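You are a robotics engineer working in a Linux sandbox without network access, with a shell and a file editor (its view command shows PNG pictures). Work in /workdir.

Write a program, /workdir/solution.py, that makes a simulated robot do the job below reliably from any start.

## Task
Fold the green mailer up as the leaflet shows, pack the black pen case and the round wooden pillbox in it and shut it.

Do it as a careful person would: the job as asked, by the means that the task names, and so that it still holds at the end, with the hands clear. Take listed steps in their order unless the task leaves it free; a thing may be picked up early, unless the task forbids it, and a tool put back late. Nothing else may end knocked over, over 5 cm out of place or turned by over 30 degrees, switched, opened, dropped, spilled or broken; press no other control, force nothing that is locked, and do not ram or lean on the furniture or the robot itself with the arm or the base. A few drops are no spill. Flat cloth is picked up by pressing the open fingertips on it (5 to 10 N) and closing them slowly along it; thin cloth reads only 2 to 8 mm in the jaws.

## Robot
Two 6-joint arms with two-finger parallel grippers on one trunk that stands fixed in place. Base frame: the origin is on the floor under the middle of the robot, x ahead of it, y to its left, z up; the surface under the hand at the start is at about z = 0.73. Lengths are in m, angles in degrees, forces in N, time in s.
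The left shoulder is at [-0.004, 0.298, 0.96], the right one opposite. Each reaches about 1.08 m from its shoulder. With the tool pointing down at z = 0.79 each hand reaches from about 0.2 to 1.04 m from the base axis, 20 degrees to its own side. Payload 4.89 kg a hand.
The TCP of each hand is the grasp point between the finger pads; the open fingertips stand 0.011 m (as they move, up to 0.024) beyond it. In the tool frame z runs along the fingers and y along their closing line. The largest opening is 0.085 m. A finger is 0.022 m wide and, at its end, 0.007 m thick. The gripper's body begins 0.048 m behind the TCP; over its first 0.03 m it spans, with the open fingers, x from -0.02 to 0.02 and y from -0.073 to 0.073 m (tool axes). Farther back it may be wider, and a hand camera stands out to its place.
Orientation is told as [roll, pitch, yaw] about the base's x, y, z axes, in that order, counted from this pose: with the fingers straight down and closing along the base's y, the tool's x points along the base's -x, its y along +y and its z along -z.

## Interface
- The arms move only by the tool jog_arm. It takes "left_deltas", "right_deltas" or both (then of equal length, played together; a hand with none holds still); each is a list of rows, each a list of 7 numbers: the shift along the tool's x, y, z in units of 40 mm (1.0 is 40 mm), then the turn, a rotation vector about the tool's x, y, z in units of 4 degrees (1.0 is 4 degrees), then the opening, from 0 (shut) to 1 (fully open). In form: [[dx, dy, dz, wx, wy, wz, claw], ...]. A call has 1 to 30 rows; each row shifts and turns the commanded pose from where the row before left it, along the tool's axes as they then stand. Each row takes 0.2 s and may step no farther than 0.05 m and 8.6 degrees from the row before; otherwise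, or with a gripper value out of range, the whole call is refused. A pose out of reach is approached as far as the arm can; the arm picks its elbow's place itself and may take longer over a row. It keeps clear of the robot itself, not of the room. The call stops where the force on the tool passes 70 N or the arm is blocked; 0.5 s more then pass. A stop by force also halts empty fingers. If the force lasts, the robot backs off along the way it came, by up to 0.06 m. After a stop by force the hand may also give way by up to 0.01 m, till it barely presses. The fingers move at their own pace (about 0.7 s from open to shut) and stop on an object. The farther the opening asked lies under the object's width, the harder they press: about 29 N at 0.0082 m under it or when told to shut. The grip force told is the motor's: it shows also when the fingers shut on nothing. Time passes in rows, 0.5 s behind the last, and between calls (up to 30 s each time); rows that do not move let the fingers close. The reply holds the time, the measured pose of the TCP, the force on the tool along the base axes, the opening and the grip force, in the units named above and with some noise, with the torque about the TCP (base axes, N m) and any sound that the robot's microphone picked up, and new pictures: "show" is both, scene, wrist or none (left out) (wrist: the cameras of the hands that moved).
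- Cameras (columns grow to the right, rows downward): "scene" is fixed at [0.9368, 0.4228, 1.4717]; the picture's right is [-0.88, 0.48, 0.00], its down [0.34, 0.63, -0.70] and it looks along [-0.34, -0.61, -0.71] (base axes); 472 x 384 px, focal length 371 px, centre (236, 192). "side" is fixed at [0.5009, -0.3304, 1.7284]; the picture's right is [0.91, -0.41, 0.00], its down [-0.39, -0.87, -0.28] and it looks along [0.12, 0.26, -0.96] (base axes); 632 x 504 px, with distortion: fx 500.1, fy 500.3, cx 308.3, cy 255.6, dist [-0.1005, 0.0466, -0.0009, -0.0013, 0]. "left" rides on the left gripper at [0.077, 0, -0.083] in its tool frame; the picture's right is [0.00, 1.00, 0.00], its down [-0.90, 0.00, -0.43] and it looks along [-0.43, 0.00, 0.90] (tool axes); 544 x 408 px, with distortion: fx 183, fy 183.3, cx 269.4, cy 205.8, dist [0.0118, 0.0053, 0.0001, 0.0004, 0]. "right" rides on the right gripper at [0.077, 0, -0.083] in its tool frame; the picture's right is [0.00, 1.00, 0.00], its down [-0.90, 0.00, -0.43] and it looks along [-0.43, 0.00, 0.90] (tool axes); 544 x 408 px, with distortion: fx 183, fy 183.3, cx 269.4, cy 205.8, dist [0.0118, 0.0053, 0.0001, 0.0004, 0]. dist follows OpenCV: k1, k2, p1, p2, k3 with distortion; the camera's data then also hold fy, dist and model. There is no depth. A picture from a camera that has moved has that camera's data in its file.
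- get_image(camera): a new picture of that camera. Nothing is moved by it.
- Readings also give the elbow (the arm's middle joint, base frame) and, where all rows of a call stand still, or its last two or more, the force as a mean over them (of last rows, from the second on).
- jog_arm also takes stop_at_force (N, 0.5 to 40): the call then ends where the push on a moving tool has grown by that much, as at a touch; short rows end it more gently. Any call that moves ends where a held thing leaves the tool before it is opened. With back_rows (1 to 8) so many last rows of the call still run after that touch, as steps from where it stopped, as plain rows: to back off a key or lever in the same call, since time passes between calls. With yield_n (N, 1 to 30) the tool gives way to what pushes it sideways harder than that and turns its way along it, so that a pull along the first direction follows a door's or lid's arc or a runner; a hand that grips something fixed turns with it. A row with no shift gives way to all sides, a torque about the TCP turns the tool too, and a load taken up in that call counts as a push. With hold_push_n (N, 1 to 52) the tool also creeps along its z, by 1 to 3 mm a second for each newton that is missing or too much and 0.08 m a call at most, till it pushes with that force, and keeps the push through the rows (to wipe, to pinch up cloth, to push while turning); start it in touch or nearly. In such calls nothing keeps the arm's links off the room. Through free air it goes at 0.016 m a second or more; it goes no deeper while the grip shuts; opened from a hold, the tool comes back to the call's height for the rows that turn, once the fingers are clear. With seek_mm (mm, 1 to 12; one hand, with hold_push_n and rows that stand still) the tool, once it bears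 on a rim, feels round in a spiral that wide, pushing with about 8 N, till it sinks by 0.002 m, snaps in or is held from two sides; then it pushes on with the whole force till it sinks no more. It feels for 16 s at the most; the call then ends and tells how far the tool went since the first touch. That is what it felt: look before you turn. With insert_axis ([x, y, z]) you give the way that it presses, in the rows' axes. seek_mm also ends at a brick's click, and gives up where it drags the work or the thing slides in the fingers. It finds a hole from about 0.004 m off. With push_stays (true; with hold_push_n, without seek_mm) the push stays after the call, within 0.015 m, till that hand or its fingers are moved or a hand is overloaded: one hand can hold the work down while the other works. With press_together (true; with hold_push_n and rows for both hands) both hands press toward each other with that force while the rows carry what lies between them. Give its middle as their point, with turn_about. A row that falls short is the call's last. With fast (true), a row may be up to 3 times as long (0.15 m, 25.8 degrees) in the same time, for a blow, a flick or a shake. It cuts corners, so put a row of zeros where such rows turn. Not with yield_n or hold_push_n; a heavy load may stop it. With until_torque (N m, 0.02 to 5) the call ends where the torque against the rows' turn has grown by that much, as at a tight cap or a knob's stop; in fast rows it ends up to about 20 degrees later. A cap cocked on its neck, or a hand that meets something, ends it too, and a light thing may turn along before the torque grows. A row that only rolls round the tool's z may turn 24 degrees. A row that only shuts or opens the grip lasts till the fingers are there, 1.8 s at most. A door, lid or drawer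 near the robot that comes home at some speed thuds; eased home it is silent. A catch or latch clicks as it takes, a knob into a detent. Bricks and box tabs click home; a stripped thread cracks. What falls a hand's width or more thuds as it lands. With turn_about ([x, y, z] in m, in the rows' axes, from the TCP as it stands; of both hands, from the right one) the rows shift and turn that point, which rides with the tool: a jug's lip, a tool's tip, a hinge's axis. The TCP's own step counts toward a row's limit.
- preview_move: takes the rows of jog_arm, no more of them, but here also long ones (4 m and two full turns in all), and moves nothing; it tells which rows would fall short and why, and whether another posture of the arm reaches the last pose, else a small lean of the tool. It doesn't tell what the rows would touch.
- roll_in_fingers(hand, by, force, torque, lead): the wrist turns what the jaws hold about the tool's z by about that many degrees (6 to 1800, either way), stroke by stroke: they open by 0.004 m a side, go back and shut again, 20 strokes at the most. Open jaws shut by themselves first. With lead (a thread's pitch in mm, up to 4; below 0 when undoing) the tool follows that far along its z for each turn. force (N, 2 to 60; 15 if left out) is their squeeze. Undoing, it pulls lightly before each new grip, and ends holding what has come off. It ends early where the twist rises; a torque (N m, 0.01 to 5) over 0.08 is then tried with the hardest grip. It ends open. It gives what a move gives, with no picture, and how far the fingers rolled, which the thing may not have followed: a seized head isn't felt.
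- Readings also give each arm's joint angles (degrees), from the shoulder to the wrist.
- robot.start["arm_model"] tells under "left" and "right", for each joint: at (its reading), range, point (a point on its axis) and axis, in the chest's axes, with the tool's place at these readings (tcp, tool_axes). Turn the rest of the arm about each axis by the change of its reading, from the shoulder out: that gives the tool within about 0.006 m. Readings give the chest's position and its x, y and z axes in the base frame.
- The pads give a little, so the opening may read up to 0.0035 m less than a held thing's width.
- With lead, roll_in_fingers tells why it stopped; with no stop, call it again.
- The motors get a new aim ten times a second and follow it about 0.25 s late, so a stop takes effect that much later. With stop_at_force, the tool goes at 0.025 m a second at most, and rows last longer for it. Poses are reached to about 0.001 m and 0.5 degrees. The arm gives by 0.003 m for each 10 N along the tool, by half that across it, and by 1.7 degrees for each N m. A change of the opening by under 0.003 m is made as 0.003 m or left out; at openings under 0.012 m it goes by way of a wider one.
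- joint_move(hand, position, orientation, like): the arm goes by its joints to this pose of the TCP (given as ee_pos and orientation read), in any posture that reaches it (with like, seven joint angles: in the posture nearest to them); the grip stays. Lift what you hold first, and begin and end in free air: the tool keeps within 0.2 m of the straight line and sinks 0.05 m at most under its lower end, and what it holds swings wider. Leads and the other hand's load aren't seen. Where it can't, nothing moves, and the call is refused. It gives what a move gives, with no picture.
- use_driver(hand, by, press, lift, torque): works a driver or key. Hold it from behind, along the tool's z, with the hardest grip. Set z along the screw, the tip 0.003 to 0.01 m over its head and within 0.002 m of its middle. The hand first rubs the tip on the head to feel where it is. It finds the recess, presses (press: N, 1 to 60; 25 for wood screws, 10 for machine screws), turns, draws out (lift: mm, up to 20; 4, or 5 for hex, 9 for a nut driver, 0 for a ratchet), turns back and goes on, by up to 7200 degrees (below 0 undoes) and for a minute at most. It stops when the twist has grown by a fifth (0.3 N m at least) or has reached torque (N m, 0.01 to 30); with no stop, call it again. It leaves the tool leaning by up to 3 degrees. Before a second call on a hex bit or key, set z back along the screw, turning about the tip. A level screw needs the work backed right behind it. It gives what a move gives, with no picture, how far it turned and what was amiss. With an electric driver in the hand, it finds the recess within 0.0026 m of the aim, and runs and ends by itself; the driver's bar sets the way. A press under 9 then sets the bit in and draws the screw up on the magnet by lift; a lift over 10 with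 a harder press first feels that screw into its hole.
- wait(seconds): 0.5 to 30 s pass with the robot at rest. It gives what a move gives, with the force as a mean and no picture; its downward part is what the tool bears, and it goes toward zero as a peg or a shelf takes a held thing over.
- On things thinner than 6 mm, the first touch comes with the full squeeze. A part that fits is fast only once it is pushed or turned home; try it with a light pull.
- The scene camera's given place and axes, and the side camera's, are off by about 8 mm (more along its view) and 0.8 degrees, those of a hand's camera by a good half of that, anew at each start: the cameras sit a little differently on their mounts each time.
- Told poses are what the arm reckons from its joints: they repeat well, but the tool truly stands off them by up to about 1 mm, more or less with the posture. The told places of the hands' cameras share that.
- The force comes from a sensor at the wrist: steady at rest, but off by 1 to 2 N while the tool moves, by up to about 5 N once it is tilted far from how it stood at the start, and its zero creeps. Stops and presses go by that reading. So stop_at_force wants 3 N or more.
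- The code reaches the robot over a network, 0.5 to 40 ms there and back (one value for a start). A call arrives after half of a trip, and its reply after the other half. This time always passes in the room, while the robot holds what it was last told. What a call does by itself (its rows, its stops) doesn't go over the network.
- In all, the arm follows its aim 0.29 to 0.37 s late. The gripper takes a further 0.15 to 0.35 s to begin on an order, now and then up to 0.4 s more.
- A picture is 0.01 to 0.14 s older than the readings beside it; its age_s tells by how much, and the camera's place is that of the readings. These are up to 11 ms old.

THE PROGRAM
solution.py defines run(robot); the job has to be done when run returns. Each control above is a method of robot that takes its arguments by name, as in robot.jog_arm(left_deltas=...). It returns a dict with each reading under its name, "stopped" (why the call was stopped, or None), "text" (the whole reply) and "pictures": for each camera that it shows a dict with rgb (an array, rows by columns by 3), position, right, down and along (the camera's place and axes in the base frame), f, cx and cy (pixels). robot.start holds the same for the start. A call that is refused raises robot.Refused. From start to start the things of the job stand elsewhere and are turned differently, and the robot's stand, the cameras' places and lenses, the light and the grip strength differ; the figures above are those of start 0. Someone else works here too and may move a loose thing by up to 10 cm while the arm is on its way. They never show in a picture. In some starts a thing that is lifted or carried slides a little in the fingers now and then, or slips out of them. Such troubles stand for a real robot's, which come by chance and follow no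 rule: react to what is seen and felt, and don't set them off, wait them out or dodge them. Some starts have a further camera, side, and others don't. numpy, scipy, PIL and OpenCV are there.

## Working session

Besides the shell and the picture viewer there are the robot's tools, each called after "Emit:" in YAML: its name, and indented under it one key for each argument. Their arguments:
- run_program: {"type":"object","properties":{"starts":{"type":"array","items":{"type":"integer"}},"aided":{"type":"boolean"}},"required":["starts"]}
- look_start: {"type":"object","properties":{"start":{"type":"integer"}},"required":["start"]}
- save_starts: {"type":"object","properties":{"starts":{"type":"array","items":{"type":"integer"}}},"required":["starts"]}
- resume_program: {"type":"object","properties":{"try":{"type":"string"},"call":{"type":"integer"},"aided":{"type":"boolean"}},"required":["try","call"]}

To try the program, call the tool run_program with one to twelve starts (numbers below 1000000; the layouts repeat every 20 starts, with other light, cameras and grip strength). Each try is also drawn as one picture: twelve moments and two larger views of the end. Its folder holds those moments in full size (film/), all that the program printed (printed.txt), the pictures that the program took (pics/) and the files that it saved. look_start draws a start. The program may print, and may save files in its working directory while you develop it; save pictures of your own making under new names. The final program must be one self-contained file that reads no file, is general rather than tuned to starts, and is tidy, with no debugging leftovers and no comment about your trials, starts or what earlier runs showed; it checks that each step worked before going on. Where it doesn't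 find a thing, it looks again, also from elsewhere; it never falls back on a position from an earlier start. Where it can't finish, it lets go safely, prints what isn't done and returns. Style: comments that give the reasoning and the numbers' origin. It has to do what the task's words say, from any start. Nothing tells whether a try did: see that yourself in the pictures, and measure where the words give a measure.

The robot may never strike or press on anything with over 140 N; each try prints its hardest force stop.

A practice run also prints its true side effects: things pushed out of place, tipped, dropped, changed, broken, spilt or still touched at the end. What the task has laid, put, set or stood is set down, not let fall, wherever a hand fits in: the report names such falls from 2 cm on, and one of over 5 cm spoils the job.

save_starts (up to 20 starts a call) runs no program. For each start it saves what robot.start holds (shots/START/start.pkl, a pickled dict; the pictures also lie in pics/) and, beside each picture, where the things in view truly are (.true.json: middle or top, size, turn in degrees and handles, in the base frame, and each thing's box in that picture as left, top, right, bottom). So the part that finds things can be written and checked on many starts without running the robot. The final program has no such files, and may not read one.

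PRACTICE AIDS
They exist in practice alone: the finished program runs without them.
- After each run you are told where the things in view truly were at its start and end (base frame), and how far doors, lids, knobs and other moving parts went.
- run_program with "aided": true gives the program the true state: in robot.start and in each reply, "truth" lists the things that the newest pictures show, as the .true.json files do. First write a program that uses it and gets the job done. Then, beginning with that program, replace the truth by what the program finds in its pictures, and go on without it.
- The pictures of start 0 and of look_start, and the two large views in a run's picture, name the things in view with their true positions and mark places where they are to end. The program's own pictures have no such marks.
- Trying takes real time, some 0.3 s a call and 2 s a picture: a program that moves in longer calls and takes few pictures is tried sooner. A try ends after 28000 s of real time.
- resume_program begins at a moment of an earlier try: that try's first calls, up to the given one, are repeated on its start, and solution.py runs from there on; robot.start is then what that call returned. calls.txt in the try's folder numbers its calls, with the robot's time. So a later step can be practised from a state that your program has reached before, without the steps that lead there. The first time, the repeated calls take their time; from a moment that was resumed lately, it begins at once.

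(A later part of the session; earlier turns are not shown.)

```bash
cd /workdir; cat src/2_view.py; cat src/3_table.py
```

```text
# ---------------------------------------------------------------- pictures

GREEN = 0.17                            # greenness: the card has 0.3 or more, all else under 0.08


class Camera:
    """What is learnt about a camera: how it sits off its told mount, how it sees the table."""

    def __init__(self):
        self.mount = np.zeros(6)        # shift along its own axes, then a rotation vector
        self.table = np.zeros(3)


class View:
    """One picture, as greenness, blueness and lightness."""

    def __init__(self, picture, camera, opening=None):
        self.picture, self.camera = picture, camera
        # Log ratios do not change with shade; the 12 keeps grain in black parts from looking coloured.
        red, green, blue = cv2.split(np.log(cv2.GaussianBlur(np.float32(picture["rgb"]), (0, 0), 0.7) + 12))
        self.colour = np.dstack([green - (red + blue) / 2, blue - red, green])
        if opening is not None:
            # A hand's own fingers and links fill a wedge in the lower half of its picture.
            rows, columns = np.indices(red.shape)
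            x, y = (columns - picture["cx"]) / picture["f"], (rows - picture["cy"]) / picture["f"]
            wedge = opening / 230 + np.interp(y, [0.05, 0.28, 0.36, 1], [0.11, 0.2, 0.45, 1.6])
            self.colour[(y > 0.05) & (abs(x) < wedge)] = np.nan

    def eye(self, mount=None):
        """The camera's place and axes."""
        mount = self.camera.mount if mount is None else mount
        axes = np.column_stack([self.picture[name] for name in ("right", "down", "along")])
        return 1000 * np.asarray(self.picture["position"]) + axes @ mount[:3], axes @ turn(*mount[3:])

    def pixels(self, points, mount=None):
        """Columns and rows of points (..., 3); far outside the picture for what it cannot show."""
        position, axes = self.eye(mount)
        seen = (points - position) @ axes
        x, y = np.moveaxis(seen[..., :2] / np.maximum(seen[..., 2:], 1), -1, 0)
        k1, k2, p1, p2, k3 = self.picture.get("dist", np.zeros(5))
        square = np.minimum(x * x + y * y, 5)
        scale = 1 + square * (k1 + square * (k2 + square * k3))
        x, y = (x * scale + 2 * p1 * x * y + p2 * (square + 2 * x * x),
                y * scale + 2 * p2 * x * y + p1 * (square + 2 * y * y))
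        focal = self.picture["f"], self.picture.get("fy", self.picture["f"])
        return np.clip(np.stack([x, y], -1) * focal + (self.picture["cx"], self.picture["cy"]), -9999, 9999)

    def at(self, pixels):
        """The colour at a 2-d array of pixels; NaN where nothing is seen."""
        return cv2.remap(self.colour, np.float32(pixels), None, cv2.INTER_LINEAR, borderValue=(math.nan,) * 3)

    def sample(self, points):
        return self.at(self.pixels(points))

    def is_table(self, colour):
        """The table's blueness holds to 0.08 even in shade; floor and black things have 0.2 less."""
        off = colour - self.camera.table
        return (abs(off[..., 0]) < 0.1) & (abs(off[..., 1]) < 0.08) & (abs(off[..., 2]) < 1.2)

    def cover(self, outlines):
        """The pixels inside any of these outlines."""
        cover = np.zeros(self.colour.shape[:2], np.uint8)
        pixels = np.int32(8 * self.pixels(np.vstack(outlines)))
        for corners in np.split(pixels, np.cumsum([len(outline) for outline in outlines])[:-1]):
            cv2.fillPoly(cover, [corners], 1, shift=3)
        return cover


# ---------------------------------------------------------------- the mailer

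# Measured on pictures of the flat blank.
BOARD = 3.0
HINGE = 56.5                            # Y of the back wall's crease; the front one is opposite
MIDDLE = np.array([0.0, 50.0, 0.0])     # the blank's centre of mass, and of the least circle round it
EAR = [(90, 59), (140, 59), (143, 62), (143, 103), (119, 118), (90, 121)]
WING = [(82, 124), (97, 128), (112, 138), (127, 153), (139, 172), (139, 205), (82, 223)]


def strip(*right_half):
    return [*right_half, *((-x, y) for x, y in reversed(right_half))]


def sideways(x, y, far_x, far_y):
    return [(x, -y), (far_x, -far_y), (far_x, far_y), (x, y)]


# name: (the panel it hangs on, a point of the crease, the axis it folds about, its outline)
PANELS = {
    "base": (None, (0, 0), (0, 0), strip((93.3, -HINGE), (93.3, HINGE))),
    "front wall": ("base", (0, -HINGE), (-1, 0), strip((90, -121), (90, -HINGE))),
    "back wall": ("base", (0, HINGE), (1, 0), strip((90, HINGE), (90, 121.5))),
    "lid": ("back wall", (0, 121.5), (1, 0), strip((82, 121.5), (82, 231.2))),
    "flap": ("lid", (0, 231.2), (1, 0), strip((78, 231.2), (78, 272), (73, 283), (62, 290))),
    **{f"{NAME[side]} {name}": (parent.format(NAME[side]), (side * shape[0][0], 0), (0, -side),
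                                [(side * x, y) for x, y in shape])
       for side in NAME for name, parent, shape in (
           ("front ear", "front wall", [(x, -y) for x, y in EAR]),
           ("back ear", "back wall", EAR),
           ("wing", "lid", WING),
           ("outer wall", "base", sideways(93.3, 58, 158.3, 58)),
           ("wall top", "{} outer wall", sideways(158.3, 54, 165.2, 54)),
           ("inner wall", "{} wall top", sideways(165.2, 53.5, 229, 51)))},
}
CORNERS = {name: np.array([(x, y, 0.0) for x, y in panel[3]]) for name, panel in PANELS.items()}


def rim(corners):
    """Points every 7 mm or so round an outline, and the outward normals there."""
    points, normals = [], []
    for a, b in zip(corners, np.roll(corners, -1, 0)):
        count = math.ceil(np.linalg.norm(b - a) / 7)
        normal = np.cross(b - a, UP) / np.linalg.norm(b - a)
        points += [a + (b - a) * (i + 0.5) / count for i in range(count)]
        normals += [normal * np.sign(normal @ (a - corners.mean(0)))] * count
    return np.array(points), np.array(normals)


RIMS = {name: rim(corners) for name, corners in CORNERS.items()}


def panel_places(box, folds):
    """{panel: (axes, origin)} of each panel's middle plane, for {panel: angle of its crease}."""
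    places = {None: (box.axes, box.origin + BOARD / 2 * UP)}
    for name, (parent, crease, way, _) in PANELS.items():
        axes, origin = places[parent]
        folded = axes @ turn(*folds.get(name, 0) * np.array([*way, 0]))
        places[name] = folded, origin + (axes - folded) @ (*crease, 0)
    del places[None]
    return places


def outlines(box, folds):
    return [origin + CORNERS[name] @ axes.T for name, (axes, origin) in panel_places(box, folds).items()]


def rims(box, folds, eye):
    """All rim points, and the ways along and out of the rim, on the faces toward the eye."""
    found = []
    for name, (axes, origin) in panel_places(box, folds).items():
        points, normals = (part @ axes.T for part in RIMS[name])
        lift = BOARD / 2 * np.sign((eye - origin) @ axes[:, 2]) * axes[:, 2]
        found.append((origin + lift + points, np.cross(axes[:, 2], normals), normals))
    return [np.vstack(column) for column in zip(*found)]


def changed(box, folds, free, values):
    """The mailer after a change in x, y, yaw and the creases named in `free`."""
    return box.moved_to(box.place + values[:3]), {
        **folds, **{name: folds.get(name, 0) + change for name, change in zip(free, values[3:])}}


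def search_mailer(views, box, folds, free):
    """Coarse fit: the model covers as much green and as little table as it can.

    It finds creases 90 degrees from where they should be, and a box moved by 120 mm.
    """
    # What is neither may be a hand in front of the card, so it counts for little.
    votes = [np.select([view.colour[..., 0] > GREEN, view.is_table(view.colour), np.isnan(view.colour[..., 0])],
                       [1, -1, 0], -0.2) for view in views]

    def score(values):
        shape = outlines(*changed(box, folds, free, values))
        return sum(vote[view.cover(shape) > 0].sum() for view, vote in zip(views, votes)) - abs(values).sum()

    values, reaches = np.zeros(3 + len(free)), np.diag([120, 120, 32, *[90] * len(free)])
    for scale, reach in itertools.product((1, 0.6, 0.3, 0.3, 0.12, 0.12), reaches[::-1]):
        values = max((values + scale * part * reach for part in sweep(-1, 1, 0.25)), key=score)
    return changed(box, folds, free, values)


def match_outline(view, box, folds, span):
    """Seeks the end of the green within `span` pixels of the model's silhouette.

    Gives the rim points that matched, their pixels and normals, and how many were in view.
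    """
    points, along, outward = rims(box, folds, view.eye()[0])
    pixels = view.pixels(points)
    normals = (view.pixels(points + along) - pixels)[:, ::-1] * (1, -1)
    normals *= np.sign(np.sum(normals * (view.pixels(points + outward) - pixels), 1, keepdims=True))
    normals /= np.linalg.norm(normals, axis=1, keepdims=True) + 1e-9

    def across(steps):
        return np.float32(pixels[:, None] + normals[:, None] * np.array(steps)[:, None])

    steps = sweep(-span - 3, span + 3, 0.5)
    colour = view.at(across(steps))
    covered = cv2.remap(view.cover(outlines(box, folds)), across([-3, 3, 5, 7]), None, cv2.INTER_NEAREST)
    in_view = (covered == (1, 0, 0, 0)).all(1) & np.isfinite(colour).all((1, 2))
    # Where neither card nor table shows, a hand is in the way.
    in_view &= ((colour[..., 0] > GREEN) | view.is_table(colour)).mean(1) > 0.2
    index, found = [], []
    for i in np.flatnonzero(in_view):
        green = colour[i, :, 0]
        ends = 6 + np.flatnonzero((green[6:-6] > GREEN) & (green[7:-5] <= GREEN))
        if len(ends):
            end = ends[np.argmin(abs(steps[ends]))]
            if green[end - 6:end].min() > GREEN > green[end + 1:end + 7].max():
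                # Blur spreads the step; its middle is where half of it is made.
                share = (green[end - 5:end + 7] - green[end + 6]) / (green[end - 5] - green[end + 6])
                index.append(i)
                found.append(pixels[i] + normals[i] * (steps[end - 5] + 0.5 * np.clip(share, 0, 1).sum() - 0.25))
    return np.array(index, int), np.reshape(found, (-1, 2)), normals[index], int(in_view.sum())


def fit_mailer(views, box, folds, free=(), cameras=(), spans=(6, 3)):
    """Fine fit of the place, the creases named in `free` and the mounts of `cameras`.

    Gives the frame, the folds and the share of the silhouette in view that agrees to 1.5 px.
    """
    count = 3 + len(free)

    def mounts(values):
        return dict(zip(cameras, values[count + 1:].reshape(-1, 6)))

    def misses(values):
        state, errors = changed(box, folds, free, values), []
        for view, (index, found, normals, _) in zip(views, matches):
            pixels = view.pixels(rims(*state, view.eye()[0])[0][index], mounts(values).get(view.camera))
            errors.append(np.sum((found - pixels) * normals, 1) - values[count])
        return np.concatenate([*errors, 0.5 * values / spread])

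    # What the pictures leave open stays near its first value. After the mailer's own values come
    # the pixels by which blur widens the green, and the mounts with their stated errors.
    spread = np.array([15, 15, 5, *[10] * len(free), 0.1, *[5, 5, 7, 0.5, 0.5, 0.5] * len(cameras)])
    values = np.concatenate([np.zeros(count + 1), *(camera.mount for camera in cameras)])
    for span in spans:
        matches = [match_outline(view, *changed(box, folds, free, values), span) for view in views]
        fit = least_squares(misses, values, loss="soft_l1", f_scale=span / 8, x_scale=spread, max_nfev=8)
        values = fit.x
        for camera, mount in mounts(values).items():
            camera.mount = mount
    agreeing = np.sum(abs(fit.fun[:-len(values)]) < 1.5)
    return *changed(box, folds, free, values), agreeing / max(30, sum(match[3] for match in matches))


# ---------------------------------------------------------------- the table and what lies on it

CELL = 4.0                              # of the maps, which cover all that the arms reach
GRID = np.dstack(np.meshgrid(np.arange(100, 1300, CELL), np.arange(-1100, 1100, CELL), indexing="ij"))
ORIGIN = Frame(0, 0, 0, 0)
THINGS = {"pen case": (135, 36, 19), "pillbox": (51, 51, 20)}      # length, width, height


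def level(points, height):
    return np.dstack([points, np.full(points.shape[:2], height)])


def stamp(shapes, margin=0):
    """Outlines, widened by a margin, as map cells round their origin."""
    half = round(340 / CELL)
    cells = np.ones((2 * half + 1, 2 * half + 1), np.uint8)
    for corners in shapes:
        cv2.fillPoly(cells, [np.int32(8 * (corners[:, 1::-1] / CELL + half))], 0, shift=3)
    return np.float32(cv2.distanceTransform(cells, cv2.DIST_L2, 5) * CELL <= margin)


def find_blank(views, height):
    """The flat blank's place and turn to a cell and 5 degrees, or None."""
    green = np.float32(np.any([view.sample(level(GRID, height + BOARD))[..., 0] > GREEN for view in views], 0))
    best = 0.45, None                   # hands and arms may hide half of it
    for yaw in range(-180, 180, 5):
        shapes = outlines(Frame(0, 0, 0, yaw), {})
        pattern = (2 * stamp(shapes) - stamp(shapes, 24)) / stamp(shapes).sum()
        score = cv2.filter2D(green, -1, pattern, borderType=cv2.BORDER_CONSTANT)
        if score.max() > best[0]:
            best = score.max(), Frame(*GRID.reshape(-1, 2)[score.argmax()], height, yaw)
    return best[1]


def learn_table_colour(views, blank):
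    """Most of a band 15 to 60 mm round the flat blank is table."""
    shapes = outlines(ORIGIN, {})
    cells = np.argwhere(stamp(shapes, 60) > stamp(shapes, 15)) * CELL - 340
    band = blank.to_base(level(cells[None], 0))
    for camera in {view.camera for view in views}:
        camera.table = np.nanmedian(np.hstack([view.sample(band) for view in views if view.camera is camera])[0], 0)


def square(middle, half, cell):
    """A grid like GRID round a point."""
    return np.dstack(np.meshgrid(*[sweep(-half, half, cell)] * 2, indexing="ij")) + middle[:2]


def find_thing(views, name, grid, floor, allowed=True):
    """The frame (X along it) of a thing that lies at height `floor` within the grid, or None.

    Against table and card alike the case is darker, and the wood less blue, on all four sides.
    """
    length, width, height = THINGS[name]
    colours = np.array([view.sample(level(grid, floor + height)) - view.camera.table for view in views])
    # Hands and their shadows are dark and differ from view to view, so the lightest view counts.
    lightest = np.nan_to_num(colours[..., 2], nan=-9).argmax(0)
    colour = np.nan_to_num(np.take_along_axis(colours, lightest[None, ..., None], 0)[0])
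    feature = np.float32(colour[..., 1 if name == "pillbox" else 2])
    cell = grid[1, 0, 0] - grid[0, 0, 0]
    offsets = square(ORIGIN.origin, cell * round((length / 2 + 15) / cell), cell)
    best = 0.3, None                    # the things themselves reach 0.45 to 0.9
    for yaw in [0] if name == "pillbox" else np.arange(0, 180, 1.5 * cell):
        u, v = np.moveaxis(offsets @ turn(0, 0, yaw)[:2, :2], -1, 0)
        ends, flanks = abs(u) - length / 2, abs(v) - width / 2
        outside = np.hypot(u, v) - width / 2 if name == "pillbox" else np.maximum(ends, flanks)
        contrasts = []
        for part in ((ends > flanks) & (u > 0), (ends > flanks) & (u < 0), (ends <= flanks) & (v > 0), (ends <= flanks) & (v < 0)):
            outer, inner = (part & (abs(outside - band) < 5) for band in (5, -5))
            contrasts.append(cv2.filter2D(feature, -1, np.float32(outer / outer.sum() - inner / inner.sum())))
        score = (np.min(contrasts, 0) + np.mean(contrasts, 0)) / 2 * allowed * (colour[..., 0] < GREEN)
        if score.max() > best[0]:
            best = score.max(), Frame(*grid.reshape(-1, 2)[score.argmax()], floor, yaw)
    find_thing.score = best[0]
    return best[1]


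class Table:
    """The table's front edge, its ends, and the free room on it."""

    def __init__(self, views, blank):
        points = level(GRID, blank.origin[2])
        colours = [view.sample(points) for view in views]
        # Only the table has its colour, so one view of it proves a cell bare.
        bare = np.any([view.is_table(colour) for view, colour in zip(views, colours)], 0)
        under_blank = np.zeros(bare.shape, np.uint8)
        for corners in outlines(blank, {}):
            cv2.fillPoly(under_blank, [np.int32(np.round((corners[:, 1::-1] - GRID[0, 0, ::-1]) / CELL))], 1)
        free = cv2.morphologyEx(np.uint8(bare) | cv2.dilate(under_blank, np.ones((5, 5))), cv2.MORPH_OPEN, np.ones((3, 3)))
        parts = cv2.connectedComponents(free, connectivity=4)[1]
        free = parts == parts[under_blank > 0][0]
        self.frame = self.front_edge(points[free & bare], blank)
        x, y, _ = np.moveaxis(self.frame.from_base(points), -1, 0)
        front = free & (y < 300)
        self.ends = np.percentile(x[front], [0.1, 99.9])
        behind = free & (abs(x - self.frame.from_base(blank.origin)[0]) < 150)
        self.depth = np.percentile(y[behind], 97)
        self.top = (y > 0) & (y < self.depth + 100) & (x > self.ends[0]) & (x < self.ends[1])
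        # Card may overhang the front edge, up to the robot's trunk.
        free |= (y < 2 * CELL) & (x > self.ends[0]) & (x < self.ends[1]) & (GRID[..., 0] > 160)
        self.gaps = CELL * (cv2.distanceTransform(np.uint8(free), cv2.DIST_L2, 5)
                            - cv2.distanceTransform(np.uint8(~free), cv2.DIST_L2, 5))

    @staticmethod
    def front_edge(points, blank):
        """The frame on the front edge, Y inward: of all lines that bound the table, the best filled."""
        best = 0, None
        for yaw in bearing(blank.origin) - 90 + sweep(-60, 60, 0.25):
            inward = points[:, :2] @ (-sin(yaw), cos(yaw))
            edge = np.percentile(inward, 0.3)
            count = np.sum(abs(inward - edge - 4) < 6)
            if count > best[0]:
                best = count, Frame(-sin(yaw) * edge, cos(yaw) * edge, blank.origin[2], yaw)
        return best[1]

    def gap(self, places, points):
        """For each place, the least distance from these points to anything on the table."""
        cells = np.int32(np.round((placed(places, points)[..., :2] - GRID[0, 0]) / CELL))
        return self.gaps[tuple(np.moveaxis(np.clip(cells, 0, np.array(self.gaps.shape) - 1), -1, 0))].min(-1)

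    def inside(self, points):
        """How far points lie inside the front edge."""
        return self.frame.from_base(points)[..., 1]

    def slack(self, side, tcp, along):
        """The arm's slack, with a wall taken to stand at the table's ends and behind the free part."""
        joints = wrist_joints(side, tcp, along)
        x, y, _ = np.moveaxis(self.frame.from_base(joints), -1, 0)
        room = np.min([x - self.ends[0] - 64, self.ends[1] - 64 - x, self.depth - y], (0, 1))
        return np.minimum(arm_slack(side, joints), room)

    def reach(self, places, side, path):
        """For each place of the mailer, the arm's least slack along a fingertip path."""
        tcp, axes, _ = zip(*(Frame(0, 0, self.frame.origin[2], 0).pose(side, *tip) for tip in path))
        along = placed(places * (0, 0, 1), np.array(axes)[..., 2])
        return self.slack(side, placed(places, tcp), along).min(-1)

    def places(self, along, inside, turns):
        """All combinations of distances along and inside the edge and turns against it."""
        x, y, turns = np.reshape(np.meshgrid(along, inside, turns), (3, -1))
        return np.column_stack([self.frame.to_base(np.column_stack([x, y, 0 * x]))[:, :2], self.frame.yaw + turns])

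    def route(self, box, goal, folds):
        """Places from the box to the goal: slide, turn about MIDDLE where there is room, slide."""
        start, end = (np.array([*frame.to_base(MIDDLE)[:2], frame.yaw]) for frame in (box, goal))
        spots = np.vstack([start, end, self.places(sweep(*self.ends, 16), sweep(100, 260, 16), 0)])[:, :2]
        short = wrap(goal.yaw - box.yaw)
        routes = []
        for spot, change in itertools.product(spots, (short, short - math.copysign(360, short))):
            stops = start, (*spot, box.yaw), (*spot, box.yaw + change), (*end[:2], box.yaw + change)
            routes.append(np.vstack([np.linspace(a, b, 21)[1:] for a, b in zip(stops, stops[1:])]))
        routes = np.array(routes)
        # A degree moves the rim by 4.4 mm. Room under 20 mm makes a stretch count many times over.
        steps = np.linalg.norm(np.diff(routes, axis=1, prepend=np.tile(start, (len(routes), 1, 1))) * (1, 1, 4.4), axis=2)
        gaps = self.gap(routes, footprint(folds) - MIDDLE)
        best = np.argmin(np.sum(steps * (1 + (lack(gaps, 20) / 4) ** 2), 1))
        travelled = np.cumsum([0, *steps[best]])
        route = np.column_stack([np.interp(sweep(0, travelled[-1], 15), travelled, column)
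                                 for column in np.vstack([start, routes[best]]).T])
        route[:, :2] = placed(route, [-MIDDLE])[:, 0, :2]
        return route, gaps[best].min()


def lack(value, wanted):
    return np.maximum(wanted - value, 0)


def footprint(folds):
    return rims(ORIGIN, folds, UP)[0][::3] * (1, 1, 0)
```

```bash
cd /workdir; cat dev/build.py dev/hook.py dev/xa.py; cat runs/036*/log.txt
```

```text
#!/usr/bin/env python
# build.py [last=N] [resume=RUN:STEP] [v=1] | final
import sys,glob,pickle,zlib,base64,ast
a=dict(x.split('=') if '=' in x else (x,1) for x in sys.argv[1:])
s=''.join(open(f).read() for f in sorted(glob.glob('/workdir/src/[0-9]_*.py')))
if 'final' not in a:
    res=None
    if 'resume' in a:
        r,i=a['resume'].split(':'); d=glob.glob(f'/workdir/runs/{r}*')[0]; n,t,st=pickle.load(open(glob.glob(d+'/**/ck.pkl',recursive=True)[0],'rb'))[int(i)]
        res=base64.b64encode(zlib.compress(pickle.dumps((int(i),st)),9)).decode()
        print(d,n,[l.strip() for l in open(d+'/calls.txt') if abs(float(l.split()[1])-t)<0.4])
    s+=open('/workdir/dev/hook.py').read()+f"\nRESUME={res!r}\nLAST={a.get('last',99)}\nVERBOSE={a.get('v',0)}\n"
    if 'extra' in a: s+=open(a['extra']).read()
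ast.parse(s); open('/workdir/solution.py','w').write(s); print('built',len(s.split('\n')))


# ======== dev hooks
import pickle, base64, zlib, traceback, json
np.set_printoptions(precision=1, suppress=True, linewidth=200)
SHORT={'front wall':'F','back wall':'B','lid':'lid','tuck flap':'flap','flap':'flap'}
for _s in ('left','right'):
    for _a,_b in (('front ear','fe'),('back ear','be'),('outer wall','out'),('wall top','top'),('inner wall','in'),('lid wing','wing'),('wing','wing')): SHORT[_s+' '+_a]=_b+_s[0].upper()
TRUE={}; LOG=open('log.txt','w')
def log(*a): print(*a,file=LOG,flush=True)
class Spy:
    def __init__(s,r): s.r=r; s.start=r.start; s.n=0; s.Refused=r.Refused; s.note(r.start); s.pics=[]
    def note(s,r):
        T=r.get('truth') or []
        if isinstance(T,dict): T=T.get('things',[])
        for t in T:
            n=t['name'].replace('green mailer ','')
            if 'now' in t: TRUE[SHORT.get(n,n)]=t['now']
            elif t['name']=='green mailer': TRUE['base']=t
            elif 'pen' in n: TRUE['pen case']=t
            elif 'pill' in n: TRUE['pillbox']=t
        for line in r.get('text','').split('\n'):
            if s.n and line and not line.startswith(('left','right','chest','time_s','picture','truth')) and not r.get('pictures'): log(f'   >> {r.get("time_s")}',line[:110])
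        return r
    def __getattr__(s,k):
        def f(**kw):
            s.n+=1; r=s.note(getattr(s.r,k)(**kw))
            if k=='jog_arm' and VERBOSE: log(f'      #{s.n} t={r["time_s"]:.1f} FL',np.array(r['left_wrist_force'])@(JOB.box.axes if JOB.box else np.eye(3)),'FR',np.array(r['right_wrist_force'])@(JOB.box.axes if JOB.box else np.eye(3)),f'o={1000*r["left_opening"]:.1f},{1000*r["right_opening"]:.1f}',traceback.extract_stack()[-4 if traceback.extract_stack()[-3].name=="go" else -3].line[:60])
            return r
        return f
def report(job,tag,free=()):
    b=TRUE.get('base'); e=''
    if b: e=f"err={job.box.from_base(1000*np.array(b['centre']))[:2]} {wrap(b['yaw']-job.box.yaw):.1f} tilt={b['tilt']}"
    log(f"  [{tag}] t={job.hands.reply['time_s']:.0f} {job.box.place} q={getattr(job,'agreement',0):.2f} {e}",' '.join(f"{SHORT[n]}~{job.folds[n]:.0f}" for n in free),'|',' '.join(f'{k}={v:.0f}' for k,v in sorted(TRUE.items()) if isinstance(v,float) and abs(v)>1.5))
_look=Job.look
def _look2(self,*free,**kw):
    TRUE.clear(); before=(self.box,dict(self.folds)); v=_look(self,*free,**kw); report(self,'look',free)
    LOOKS.append((self.hands.reply['time_s'],[([c is w.camera for c in self.cameras.values()].index(True),w.picture) for w in v],[self.hands.opening(s) for s in NAME],before[0].place,before[1],free,dict(TRUE)))
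    return v
Job.look=_look2; LOOKS=[]
def plain(o):
    if isinstance(o,Frame): return ('F',*o.origin.tolist(),float(o.yaw))
    return o
def state(job):
    t=job.table
    return dict(box=plain(job.box),folds=dict(job.folds),things={k:plain(v) for k,v in job.things.items()},roles=(job.opener,job.creaser),aim=job.hands.aim,
      cams={s:(c.mount,c.table) for s,c in job.cameras.items()},table=(plain(t.frame),t.ends,t.depth,np.int8(np.clip(t.gaps,-100,100)),t.top))
def restore(job,d):
    F=lambda p:p and Frame(*p[1:])
    job.box=F(d['box']); job.folds=d['folds']; job.things={k:F(v) for k,v in d['things'].items()}; job.opener,job.creaser=d['roles']; job.hands.aim=d['aim']
    for s,(m,t) in d['cams'].items(): job.cameras[s].mount,job.cameras[s].table=m,t
    job.table=Table.__new__(Table); job.table.frame=F(d['table'][0]); job.table.ends,job.table.depth=d['table'][1:3]; job.table.gaps=np.float32(d['table'][3]); job.table.top=d['table'][4]
_steps=Job.steps
def _steps2(job):
    global JOB
    JOB=job; first=0; out=[]
    if RESUME: first,d=pickle.loads(zlib.decompress(base64.b64decode(RESUME))); restore(job,d)
    def wrapped(i,what,step):
        def f():
            log(i,what); job.why=job.gap=None; step()
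            CK[i+1]=(job.robot.n,job.hands.reply['time_s'],state(job))
            if i==0: log('  table',job.table.frame.place,job.table.ends,round(job.table.depth),'mounts',*[c.mount for c in job.cameras.values()]); report(job,'survey')
            if job.why is not None or job.gap is not None: log('  why',job.why,'routegap',job.gap,'roles',job.opener,job.creaser)
            if i==0 or 'pack' in what:
                for n,F in job.things.items(): log('  ',n,F and (F.place if i==0 else (job.box.from_base(F.origin),round(F.yaw-job.box.yaw))),n in TRUE and (TRUE[n]['centre'] if i==0 else job.box.from_base(1000*np.array(TRUE[n]['centre'])),TRUE[n]['yaw'],TRUE[n]['tilt']))
        return what,f
    return [wrapped(i,*s) for i,s in enumerate(_steps(job)) if first<=i<=LAST]
Job.steps=_steps2; CK={}
_run=run
def run(robot):
    try: _run(Spy(robot))
    except Exception as e: log(traceback.format_exc()); print('EXC',repr(e))
    pickle.dump(CK,open('ck.pkl','wb')); pickle.dump((LOOKS,{s:(c.mount,c.table) for s,c in JOB.cameras.items()}),open('looks.pkl','wb'))
def T(tag,cams=('side','scene','left','right')):
    TRUE.clear(); h=JOB.hands
    for c in cams: JOB.robot.get_image(camera=c)
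    b=TRUE.get('base'); A=JOB.box.axes
    log(f"  <{tag}> t={h.reply['time_s']:.0f}",b and (JOB.box.from_base(1000*np.array(b['centre'])),b['tilt']),' '.join(f'{k}={v:.1f}' for k,v in sorted(TRUE.items()) if isinstance(v,float) and abs(v)>1.5),'FL',h.force(LEFT)@A,'FR',h.force(RIGHT)@A,f'o={h.opening(LEFT):.1f},{h.opening(RIGHT):.1f}')
_go=Job.go
def go2(self,side,*path,**k):
    r=_go(self,side,*path,**k)
    if self.hands.reply['time_s']>265: T(traceback.extract_stack()[-2].line[14:50])
    return r
Job.go=go2
6 roll in the left wall
Traceback (most recent call last):
  File "solution.py", line 1361, in run
    try: _run(Spy(robot))
         ~~~~^^^^^^^^^^^^
  File "solution.py", line 1290, in run
    step()
    ~~~~^^
  File "solution.py", line 1350, in f
    log(i,what); job.why=job.gap=None; step()
                                       ~~~~^^
  File "solution.py", line 1277, in <lambda>
    ("roll in the left wall", lambda: self.raise_side(LEFT)),
                                      ~~~~~~~~~~~~~~~^^^^^^
  File "solution.py", line 1110, in raise_side
    grip = self.take_wall(-side)
  File "solution.py", line 1044, in take_wall
    self.check_pinch(side, "front wall")
    ~~~~~~~~~~~~~~~~^^^^^^^^^^^^^^^^^^^^
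  File "solution.py", line 997, in check_pinch
    raise Failed(f"the {panel} is not between the fingers")
<run_path>.Failed: the front wall is not between the fingers
```

```bash
cd /workdir; ls runs/036*; tail -6 runs/036*/calls.txt; cat runs/036*/printed.txt | tail; sed -n 105,135p runs/035*/calls.txt; grep -n '' runs/035*/log.txt | sed -n '/6 roll/,$p' | cut -c1-190 | head -70
```

```text
calls.txt
ck.pkl
film
film.png
log.txt
looks.pkl
pics
printed.txt
solution.py
110 235.9 s wait
111 235.9 s get_image
112 235.9 s get_image
113 239.3 s jog_arm
114 241.3 s jog_arm
115 242.5 s jog_arm
EXC Failed('the front wall is not between the fingers')
105 225.7 s wait
106 227.9 s jog_arm
107 229.5 s jog_arm
108 233.1 s jog_arm
109 234.9 s jog_arm
110 235.9 s wait
111 235.9 s get_image
112 235.9 s get_image
113 239.8 s jog_arm
114 241.8 s jog_arm
115 243.0 s jog_arm
116 247.2 s jog_arm
117 249.0 s jog_arm
118 250.0 s jog_arm
119 251.4 s jog_arm
120 254.2 s jog_arm
121 255.6 s jog_arm
122 258.0 s jog_arm
123 261.5 s wait
124 263.6 s jog_arm
125 265.8 s jog_arm
126 270.2 s jog_arm
127 271.0 s jog_arm
128 274.0 s jog_arm
129 276.0 s jog_arm
130 279.8 s jog_arm
131 281.8 s jog_arm
132 283.4 s jog_arm
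133 284.8 s jog_arm
134 288.4 s jog_arm
135 290.2 s jog_arm
91:6 roll in the left wall
92:      #113 t=239.8 FL [-0.6  0.1  0.4] FR [-1.   0.3  0.3] o=0.0,36.0 self.go(side, BESIDE, grip.opened(36).drawn_back(70), grip.o
93:      #114 t=241.8 FL [-0.  -0.1  0.6] FR [-1.  -0.4  0. ] o=0.0,36.0 if not self.go(side, grip.opened(36), stop_at_force=6):
94:      #115 t=243.0 FL [-0.1  0.   0.6] FR [-0.6  0.   0.1] o=0.0,2.8 self.go(side, grip, grip, grip)
95:      #116 t=247.2 FL [-0.4 -0.4  0.4] FR [-0.7 -0.4  0.9] o=0.0,2.8 self.go(side, Tip((190, y, 190), path[0].axes), Tip((110, y,
96:      #117 t=249.0 FL [-0.3 -0.2  0.4] FR [-1.  -0.2  0. ] o=0.0,2.8 self.go(side, path[-4].shifted(z=50), Tip((150, 100, 270), H
97:      #118 t=250.0 FL [-0.2  0.1  0.6] FR [-1.   0.   0.5] o=0.0,2.8 self.hands.move({side: [self.reachable(side, frame.pose(side
98:      #119 t=251.4 FL [-0.5  0.2  0.7] FR [-1.6 -0.8  0.4] o=0.0,2.8 self.go(-side, *(tipped(grip, angle) for angle in (8, 15, 22
99:      #120 t=254.2 FL [-3.1  0.4  0.9] FR [ 2.1 -0.9  0. ] o=0.0,2.8 self.go(side, Tip((200, -40, 130), under.axes), under.shifte
100:      #121 t=255.6 FL [-1.1 -0.5 -0.1] FR [1.5 1.1 7.2] o=0.0,2.8 self.go(-side, tipped(grip, 15), tipped(grip, 8), grip, grip
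101:      #122 t=258.0 FL [-1.6 -0.5 -0.3] FR [ 0.5 -0.8 10. ] o=0.0,2.8 self.go(side, *(side_lift(angle, np.interp(angle, [25, 70], 
102:      #124 t=263.6 FL [-0.  -0.5  0.1] FR [-1.6 -0.6  8.2] o=0.0,2.8 self.go(side, *map(side_lift, sweep(88, 40, 12)), side_lift(
103:      #125 t=265.8 FL [-0.7 -0.6  0.7] FR [-2.  -1.2  8.7] o=62.0,2.8 self.go(side, raising[0].shifted(15, 0, 80), raising[0].shif
104:   >> 270.2 stopped in row 17 (left hand): the held thing left the tool; the commanded pose is now the measured one
105:      #126 t=270.2 FL [-0.6 -0.6  2.2] FR [-1.  -0.9  1.4] o=32.0,2.8 self.go(side, *rolling, step=12)
106:      #127 t=271.0 FL [-0.  -1.4  3.8] FR [-1.  -4.3 12.6] o=32.0,3.2 self.go(side, *rolling, step=12)
107:      #128 t=274.0 FL [ 1.2  1.5 -1. ] FR [ 1.7 -3.2 11.1] o=9.2,2.8 self.go(side, astride(20, -4, 40, 84), astride(13, -10, 40, 
108:      #129 t=276.0 FL [ -9.4 -10.7  44.1] FR [ 0.7 -0.6 10.3] o=9.2,3.2 self.go(side, astride(-1), step=3)
109:      #130 t=279.8 FL [-0.  -0.2  0.7] FR [-0.2 -2.3 10.7] o=0.0,2.8 self.go(side, astride(9), *[astride(9, 0, 30)] * 3, astride(
110:      #131 t=281.8 FL [ 2.8 -5.7 40.3] FR [-0.9 -0.5  9.4] o=0.0,2.8 self.go(side, astride(52), step=3)
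111:      #132 t=283.4 FL [-0.3  0.2  0.3] FR [-0.1 -0.5  7.7] o=0.0,2.8 self.go(side, astride(90), Tip((170, -8, 130), HOME.axes))
112:      #133 t=284.8 FL [-0.1  0.3 -0.1] FR [-1.3 -2.7 11.2] o=0.0,2.8 self.hands.move({side: [self.reachable(side, frame.pose(side
113:      #134 t=288.4 FL [-0.5 -0.2  0.3] FR [-0.9 -0.2  0.1] o=0.0,0.0 self.go(side, grip, *[grip.opened(30)] * 3, grip.opened(30).
114:      #135 t=290.2 FL [-0.4 -0.3  0.4] FR [-0.9  0.   0.1] o=0.0,0.0 self.hands.move({side: [self.reachable(side, frame.pose(side
115:  [look] t=291 [546.  -66.7 271.6] q=0.75 err=[-0.8 -1. ] -0.6 tilt=0 outL~36 F~87 B~80 | beL=90 beR=86 feL=90 feR=92 inL=70 outL=41 topL=33
116:  why (array([142.4, 142.4]), array([108., 108.], dtype=float32), array([39.3, 39.3])) routegap None roles 1 1
117:7 roll in the right wall
118:      #139 t=295.0 FL [-0.2  0.   1.1] FR [-0.9 -0.1  0.1] o=36.0,0.0 self.go(side, BESIDE, grip.opened(36).drawn_back(70), grip.o
119:      #140 t=297.0 FL [-0.3 -0.6  1.2] FR [-1.4  0.2  0. ] o=36.0,0.0 if not self.go(side, grip.opened(36), stop_at_force=6):
120:      #141 t=298.2 FL [-0.5 -0.1  0.9] FR [-1.   0.2  0. ] o=2.8,0.0 self.go(side, grip, grip, grip)
121:      #142 t=302.4 FL [-0.9 -1.1  2.5] FR [-1.1 -0.6 -0.7] o=2.8,0.0 self.go(side, Tip((190, y, 190), path[0].axes), Tip((110, y,
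122:      #143 t=304.2 FL [-0.4 -0.4  0.5] FR [-0.5  0.4  0.4] o=2.8,0.0 self.go(side, path[-4].shifted(z=50), Tip((150, 100, 270), H
123:      #144 t=305.2 FL [-0.5 -0.2  0.9] FR [-0.5  0.3  0.1] o=2.8,0.0 self.hands.move({side: [self.reachable(side, frame.pose(side
124:      #145 t=306.6 FL [-1.2  0.5  1.7] FR [-0.7 -0.3  0.4] o=2.8,0.0 self.go(-side, *(tipped(grip, angle) for angle in (8, 15, 22
125:      #146 t=309.4 FL [-4.2  0.2  0.9] FR [ 2.6  0.7 -0.4] o=2.8,0.0 self.go(side, Tip((200, -40, 130), under.axes), under.shifte
126:      #147 t=310.8 FL [-3.   0.5  6.7] FR [ 1.2 -0.9 -0.3] o=3.2,0.0 self.go(-side, tipped(grip, 15), tipped(grip, 8), grip, grip
127:      #148 t=313.2 FL [-2.4 -0.   9.5] FR [0.4 0.6 0.8] o=2.8,0.0 self.go(side, *(side_lift(angle, np.interp(angle, [25, 70], 
128:      #150 t=318.7 FL [0.6 0.3 8.5] FR [-1.3 -0.2  0.6] o=2.8,0.0 self.go(side, *map(side_lift, sweep(88, 40, 12)), side_lift(
129:      #151 t=321.0 FL [-0.1 -0.2  9.6] FR [0.7 0.2 0.6] o=2.8,62.0 self.go(side, raising[0].shifted(15, 0, 80), raising[0].shif
130:   >> 325.6 stopped in row 17 (right hand): the held thing left the tool; the commanded pose is now the measured one
131:      #152 t=325.6 FL [0.1 0.7 1.3] FR [-2.  -0.7  2.7] o=2.8,32.8 self.go(side, *rolling, step=12)
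132:      #153 t=326.4 FL [ 2.6 -1.7  8. ] FR [-1.7  0.   3.2] o=2.8,32.8 self.go(side, *rolling, step=12)
133:      #154 t=329.4 FL [ 1.9 -1.1  7.9] FR [-1.3  1.6 -3.7] o=2.8,9.2 self.go(side, astride(20, -4, 40, 84), astride(13, -10, 40, 
134:      #155 t=331.4 FL [3.  1.4 6.2] FR [-0.5 -7.4 41.4] o=2.8,9.2 self.go(side, astride(-1), step=3)
135:      #156 t=335.0 FL [ 2.1 -0.7  8.1] FR [-0.5  0.1 -0.1] o=2.8,0.0 self.go(side, astride(9), *[astride(9, 0, 30)] * 3, astride(
136:      #157 t=337.0 FL [0.8 0.4 6.6] FR [-0.7 -8.5 42.5] o=2.8,0.0 self.go(side, astride(52), step=3)
137:      #158 t=338.4 FL [-1.4 -1.3  9.4] FR [-0.4  0.4  0.4] o=2.8,0.0 self.go(side, astride(90), Tip((170, -8, 130), HOME.axes))
138:      #159 t=339.8 FL [-2.5 -1.5  7.5] FR [-0.4 -0.2  0.3] o=2.8,0.0 self.hands.move({side: [self.reachable(side, frame.pose(side
139:      #160 t=343.2 FL [-0.4  0.   0.7] FR [-0.4 -0.2  0.5] o=0.0,0.0 self.go(side, grip, *[grip.opened(30)] * 3, grip.opened(30).
140:      #161 t=345.0 FL [-0.4  0.3  0.2] FR [-0.5 -0.6 -0.1] o=0.0,0.0 self.hands.move({side: [self.reachable(side, frame.pose(side
141:  [look] t=346 [550.5 -67.9 271.7] q=0.55 err=[-3.  -3.4] 0.3 tilt=0 outR~49 F~85 B~82 | beL=90 beR=86 inL=70 inR=70 outL=41 outR=49 topL=32 topR=33
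142:  why (array([87.9, 87.9]), array([108.8, 108.8], dtype=float32), array([40.8, 40.8])) routegap None roles 1 1
143:8 fold the right wing
144:      #165 t=350.0 FL [-0.4 -0.5  0.6] FR [-0.7  0.1  0.1] o=36.0,0.0 self.go(side, BESIDE, grip.opened(36).drawn_back(70), grip.o
145:      #166 t=352.0 FL [-0.4  0.   0.8] FR [-0.2 -0.2  0.2] o=36.0,0.0 if not self.go(side, grip.opened(36), stop_at_force=6):
146:      #167 t=353.2 FL [-0.2 -0.6  0.8] FR [-0.4 -0.4  0.3] o=2.8,0.0 self.go(side, grip, grip, grip)
147:      #168 t=354.0 FL [-1.4 -2.4  9.3] FR [-0.4 -0.6  0.3] o=2.8,0.0 self.go(-side, grip.shifted(z=-3))
148:      #169 t=359.2 FL [-0.3 -1.2  8.5] FR [-0.2  0.7 -0.3] o=2.8,0.0 self.go(side, Tip((200, inward[0].place[1], 150), inward[0].
149:      #171 t=365.1 FL [ 1.2 -1.   7.7] FR [-0.4  0.   1.4] o=2.8,0.0 self.go(side, *outward, BESIDE)
150:      #172 t=366.9 FL [ 0.4 -1.7  7.9] FR [-0.1  0.5  0.1] o=2.8,0.0 self.hands.move({side: [self.reachable(side, frame.pose(side
151:      #173 t=370.5 FL [-0.  -0.3  0.3] FR [-0.5  0.2  0.4] o=0.0,0.0 self.go(side, grip, *[grip.opened(30)] * 3, grip.opened(30).
152:      #174 t=372.3 FL [-0.7 -0.2 -0.3] FR [-0.  -0.4  0.5] o=0.0,0.0 self.hands.move({side: [self.reachable(side, frame.pose(side
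153:  [look] t=373 [551.8 -66.4 271.7] q=0.50 err=[-1.5 -1.7] 0.3 tilt=0 wingR~47 lid~-11 | beL=90 beR=86 inL=70 inR=70 outL=41 outR=51 topL=33 topR=33 wingR=62
154:  why (array([140.3, 140.3]), array([196., 196.], dtype=float32), array([45., 45.])) routegap None roles 1 1
155:9 fold the left wing
156:      #178 t=377.2 FL [-0.6  0.2  0. ] FR [-0.5 -2.3  6.6] o=0.0,36.0 self.go(side, BESIDE, grip.opened(36).drawn_back(70), grip.o
157:   >> 378.3 stopped in row 1 (right hand): the force on the tool changed by as much as was asked; the commanded pose now l
158:      #179 t=378.3 FL [-0.5 -0.1  0.4] FR [-2.2 -0.9  4.8] o=0.0,36.0 if not self.go(side, grip.opened(36), stop_at_force=6):
159:Traceback (most recent call last):
160:  File "solution.py", line 1361, in run
```

```bash
cd /workdir; cat dev/x4.py | cut -c1-260
```

```text
ALL=('side','scene','left','right')
def drag(H,goal):
    box=true_box(H); A=lean(15,0)
    for k in range(3):
        P=touching((125,10,3),UP,A)
        H.move({s:[box.pose(s,P+(0,0,40),A),box.pose(s,P+(0,0,4),A),box.pose(s,P-(0,0,6),A)] for s in NAME})
        d=goal.origin-box.origin; g=Frame(*(goal.origin+d/np.linalg.norm(d)*3),-90)
        H.move({s:[g.pose(s,P-(0,0,6),A)] for s in NAME},step=12)
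        H.move({s:[g.pose(s,P+(0,0,6),A),g.pose(s,P+(0,0,60),A)] for s in NAME})
        box=true_box(H,'drag')
        if np.linalg.norm(box.origin-goal.origin)<3.5: break
    return box
def prebend(H,box):
    press(H,box,LEFT,45,102,lean(25,20,60),high=60)
    go(H,box,RIGHT,front_hook(-138,45,15),front_hook(-130,0,25),front_hook(-112,-28),*[front_lift(x,HINGE,163) for x in rng(0,84,8.4)])
    truth(H,'prebend',box=box); H.wait(4)
    go(H,box,RIGHT,*[front_lift(x,HINGE,163) for x in rng(75,27,8)])
    truth(H,'prebent',box=box)
    lift_off(H,box,LEFT,90)
    go(H,box,RIGHT,*[front_hook(-17-105*cos(x),-39+105*sin(x)) for x in rng(46,4,7)])
    truth(H,'rocked',box=box)
    press(H,box,LEFT,45,8,lean(28,0),high=100)
    return true_box(H,'held')
def front(H,box):
    go(H,box,RIGHT,*[front_lift(x) for x in rng(0,60,12)]); truth(H,'front 60',box=box)
    G=lambda a,w=0: wall_grip(a,w,x=40,out=0,up=42)
    go(H,box,RIGHT,*[(G(60)[0]+(w/2-1.5)*np.array([0,cos(30),sin(30)])*(w>0),G(60)[1],w) for w in (70,50,30,12,0,0)])
    print(H.opening(RIGHT))
    go(H,box,LEFT,((55,8,30),lean(28,0)),((110,0,60),lean(22,0,30)))
    press(H,box,LEFT,185,0,lean(15,0,90),high=50,w=70)
    go(H,box,RIGHT,*[G(a) for a in rng(67,123,8)],*[front_press(123)]*2,*[front_press(a) for a in rng(129,154,5)]); truth(H,'front 148',box=box); H.wait(12)
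    truth(H,'front 148',box=box,cams=('right','side'))
    go(H,box,RIGHT,*[front_press(a) for a in rng(141,123,9)],G(115,16),G(107,20),G(99,24),G(91,28),G(86,30),up(G(86,30),60)); truth(H,'front rest',box=box)
LID=[(a,None,np.interp(a,[45,80],[-6,0])) for a in rng(27,92,6.5)]+[(102,208,6),(112,205,15),(122,170,22),(128,110,22),(134,60,18),(141,54,11),(148,52,5)]
def back(H,box):
    p,a=lid_push(*LID[0])
    go(H,box,RIGHT,((170,0,120),lean(20,0,50)),((180,200,p[2]),a),((130,p[1],p[2]),a),(p,a)); truth(H,'behind flap',box=box)
    go(H,box,RIGHT,*[lid_push(*x) for x in LID[1:11]]); truth(H,'back 92',box=box,cams=ALL)
    go(H,box,RIGHT,*[lid_push(*x) for x in LID[11:]],step=25); truth(H,'back 148',box=box,cams=ALL); H.wait(12)
    go(H,box,RIGHT,*[lid_push(*x) for x in LID[-2:7:-1]],step=25)
    go(H,box,RIGHT,up(lid_push(*LID[8]),60)); truth(H,'back rest',box=box,cams=ALL)
    go(H,box,RIGHT,((150,-20,270),lean(15,0)))
    H.move({LEFT:[(*H.aim[LEFT][:2],85)]}); lift_off(H,box,LEFT,120)
    return true_box(H,'walls',ALL)
def ears(H,box,side,fr,bk):
    for end,wall in ((1,bk),(-1,fr)):
        s=ear_push(end,wall,-25)
        way=[((150,-50,110),s[1]),up(s,70)] if end<0 else [((220,10,110),s[1]),back_off((s[0]+(25,0,0),s[1]),50),(s[0]+(25,0,0),s[1])]
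        go(H,box,side,*way,*[ear_push(end,wall,a) for a in rng(-25,168,12)]); truth(H,'ear max',cams=(NAME[side],'side'),box=box); H.wait(2)
        go(H,box,side,*[ear_push(end,wall,a) for a in rng(150,70,16)],back_off(ear_push(end,wall,70),70))
        truth(H,'ear rest',cams=(NAME[side],'side'),box=box)
def lift_side(H,box,side):
    G=wall_grip(88,x=58)
    go(H,box,-side,*[tilted(G,a) for a in (0,8,15,22)]); truth(H,'tilted',box=box)
    p,a,w=side_lift(16,-32)
    go(H,box,side,((200,-40,130),a),(p+(32,0,70),a),(p+(32,0,-3),a),(p+(0,0,-3),a),side_lift(20,-32),side_lift(25,-32)); truth(H,'hooked',box=box)
    go(H,box,-side,*[tilted(G,a) for a in (15,8,0)],up(G,-3)); truth(H,'lowered',box=box)
    go(H,box,side,*[side_lift(x,np.interp(x,[25,70],[-32,-8])) for x in rng(33,97,8)]); truth(H,'side up',box=box,cams=ALL); H.wait(3)
    go(H,box,side,*[side_lift(x) for x in rng(88,40,12)],up(side_lift(35),90)); truth(H,'side rest',box=box)
def right_back(H,box,side):
    p,a=lid_push(52,None,0)
    go(H,box,side,((190,20,190),a),((190,p[1],190),a),((110,p[1],p[2]),a),(p,a),*[lid_push(x,None,0) for x in rng(60,102,7)]); truth(H,'B pushed',box=box,cams=ALL)
    go(H,box,side,*[lid_push(x,None,0) for x in (95,88,80)],up(lid_push(78,None,0),50),((190,30,250),lean(20,0))); truth(H,'B rest',box=box,cams=ALL)
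def roll_side(H,box,side):
    def T(t,c=('side',)): truth(H,t+f' o={H.opening(side):.1f}',box=box,cams=c)
    def P(x,z,out,w): return ((x,-8,z),lean(out,-4),w)
    p,a,w=side_lift(40,opening=62)
    go(H,box,side,(p+(15,0,80),a,62),(p+(15,0,0),a,62),*[side_lift(x,opening=62) for x in rng(40,88,12)],roll(0))
    go(H,box,side,*[roll(b) for b in rng(10,150,10)],step=12); T('r150')
    for k in range(4):
        go(H,box,side,P(84,20,-4,40),P(89,13,-10,40),*[P(90,13,-10,0)]*3); T('deep')
        go(H,box,side,*[P(90,14+i,-10+3*i,0) for i in range(1,5)],P(90,18,0,0),P(90,18,0,0)); T('rot')
        if H.opening(side)<11.5: break
    go(H,box,side,P(90,-1,0,0),step=3); T('down')
    go(H,box,side,P(90,9,0,0),*[P(90,9,0,30)]*3,P(90,85,0,30),P(90,85,0,0),P(90,85,0,0),P(90,72,0,0)); T('free')
    go(H,box,side,P(90,52,0,0),step=3); T('strip')
    go(H,box,side,P(90,90,0,0),((150,-8,130),lean(15,0),0)); T('left',ALL)
```

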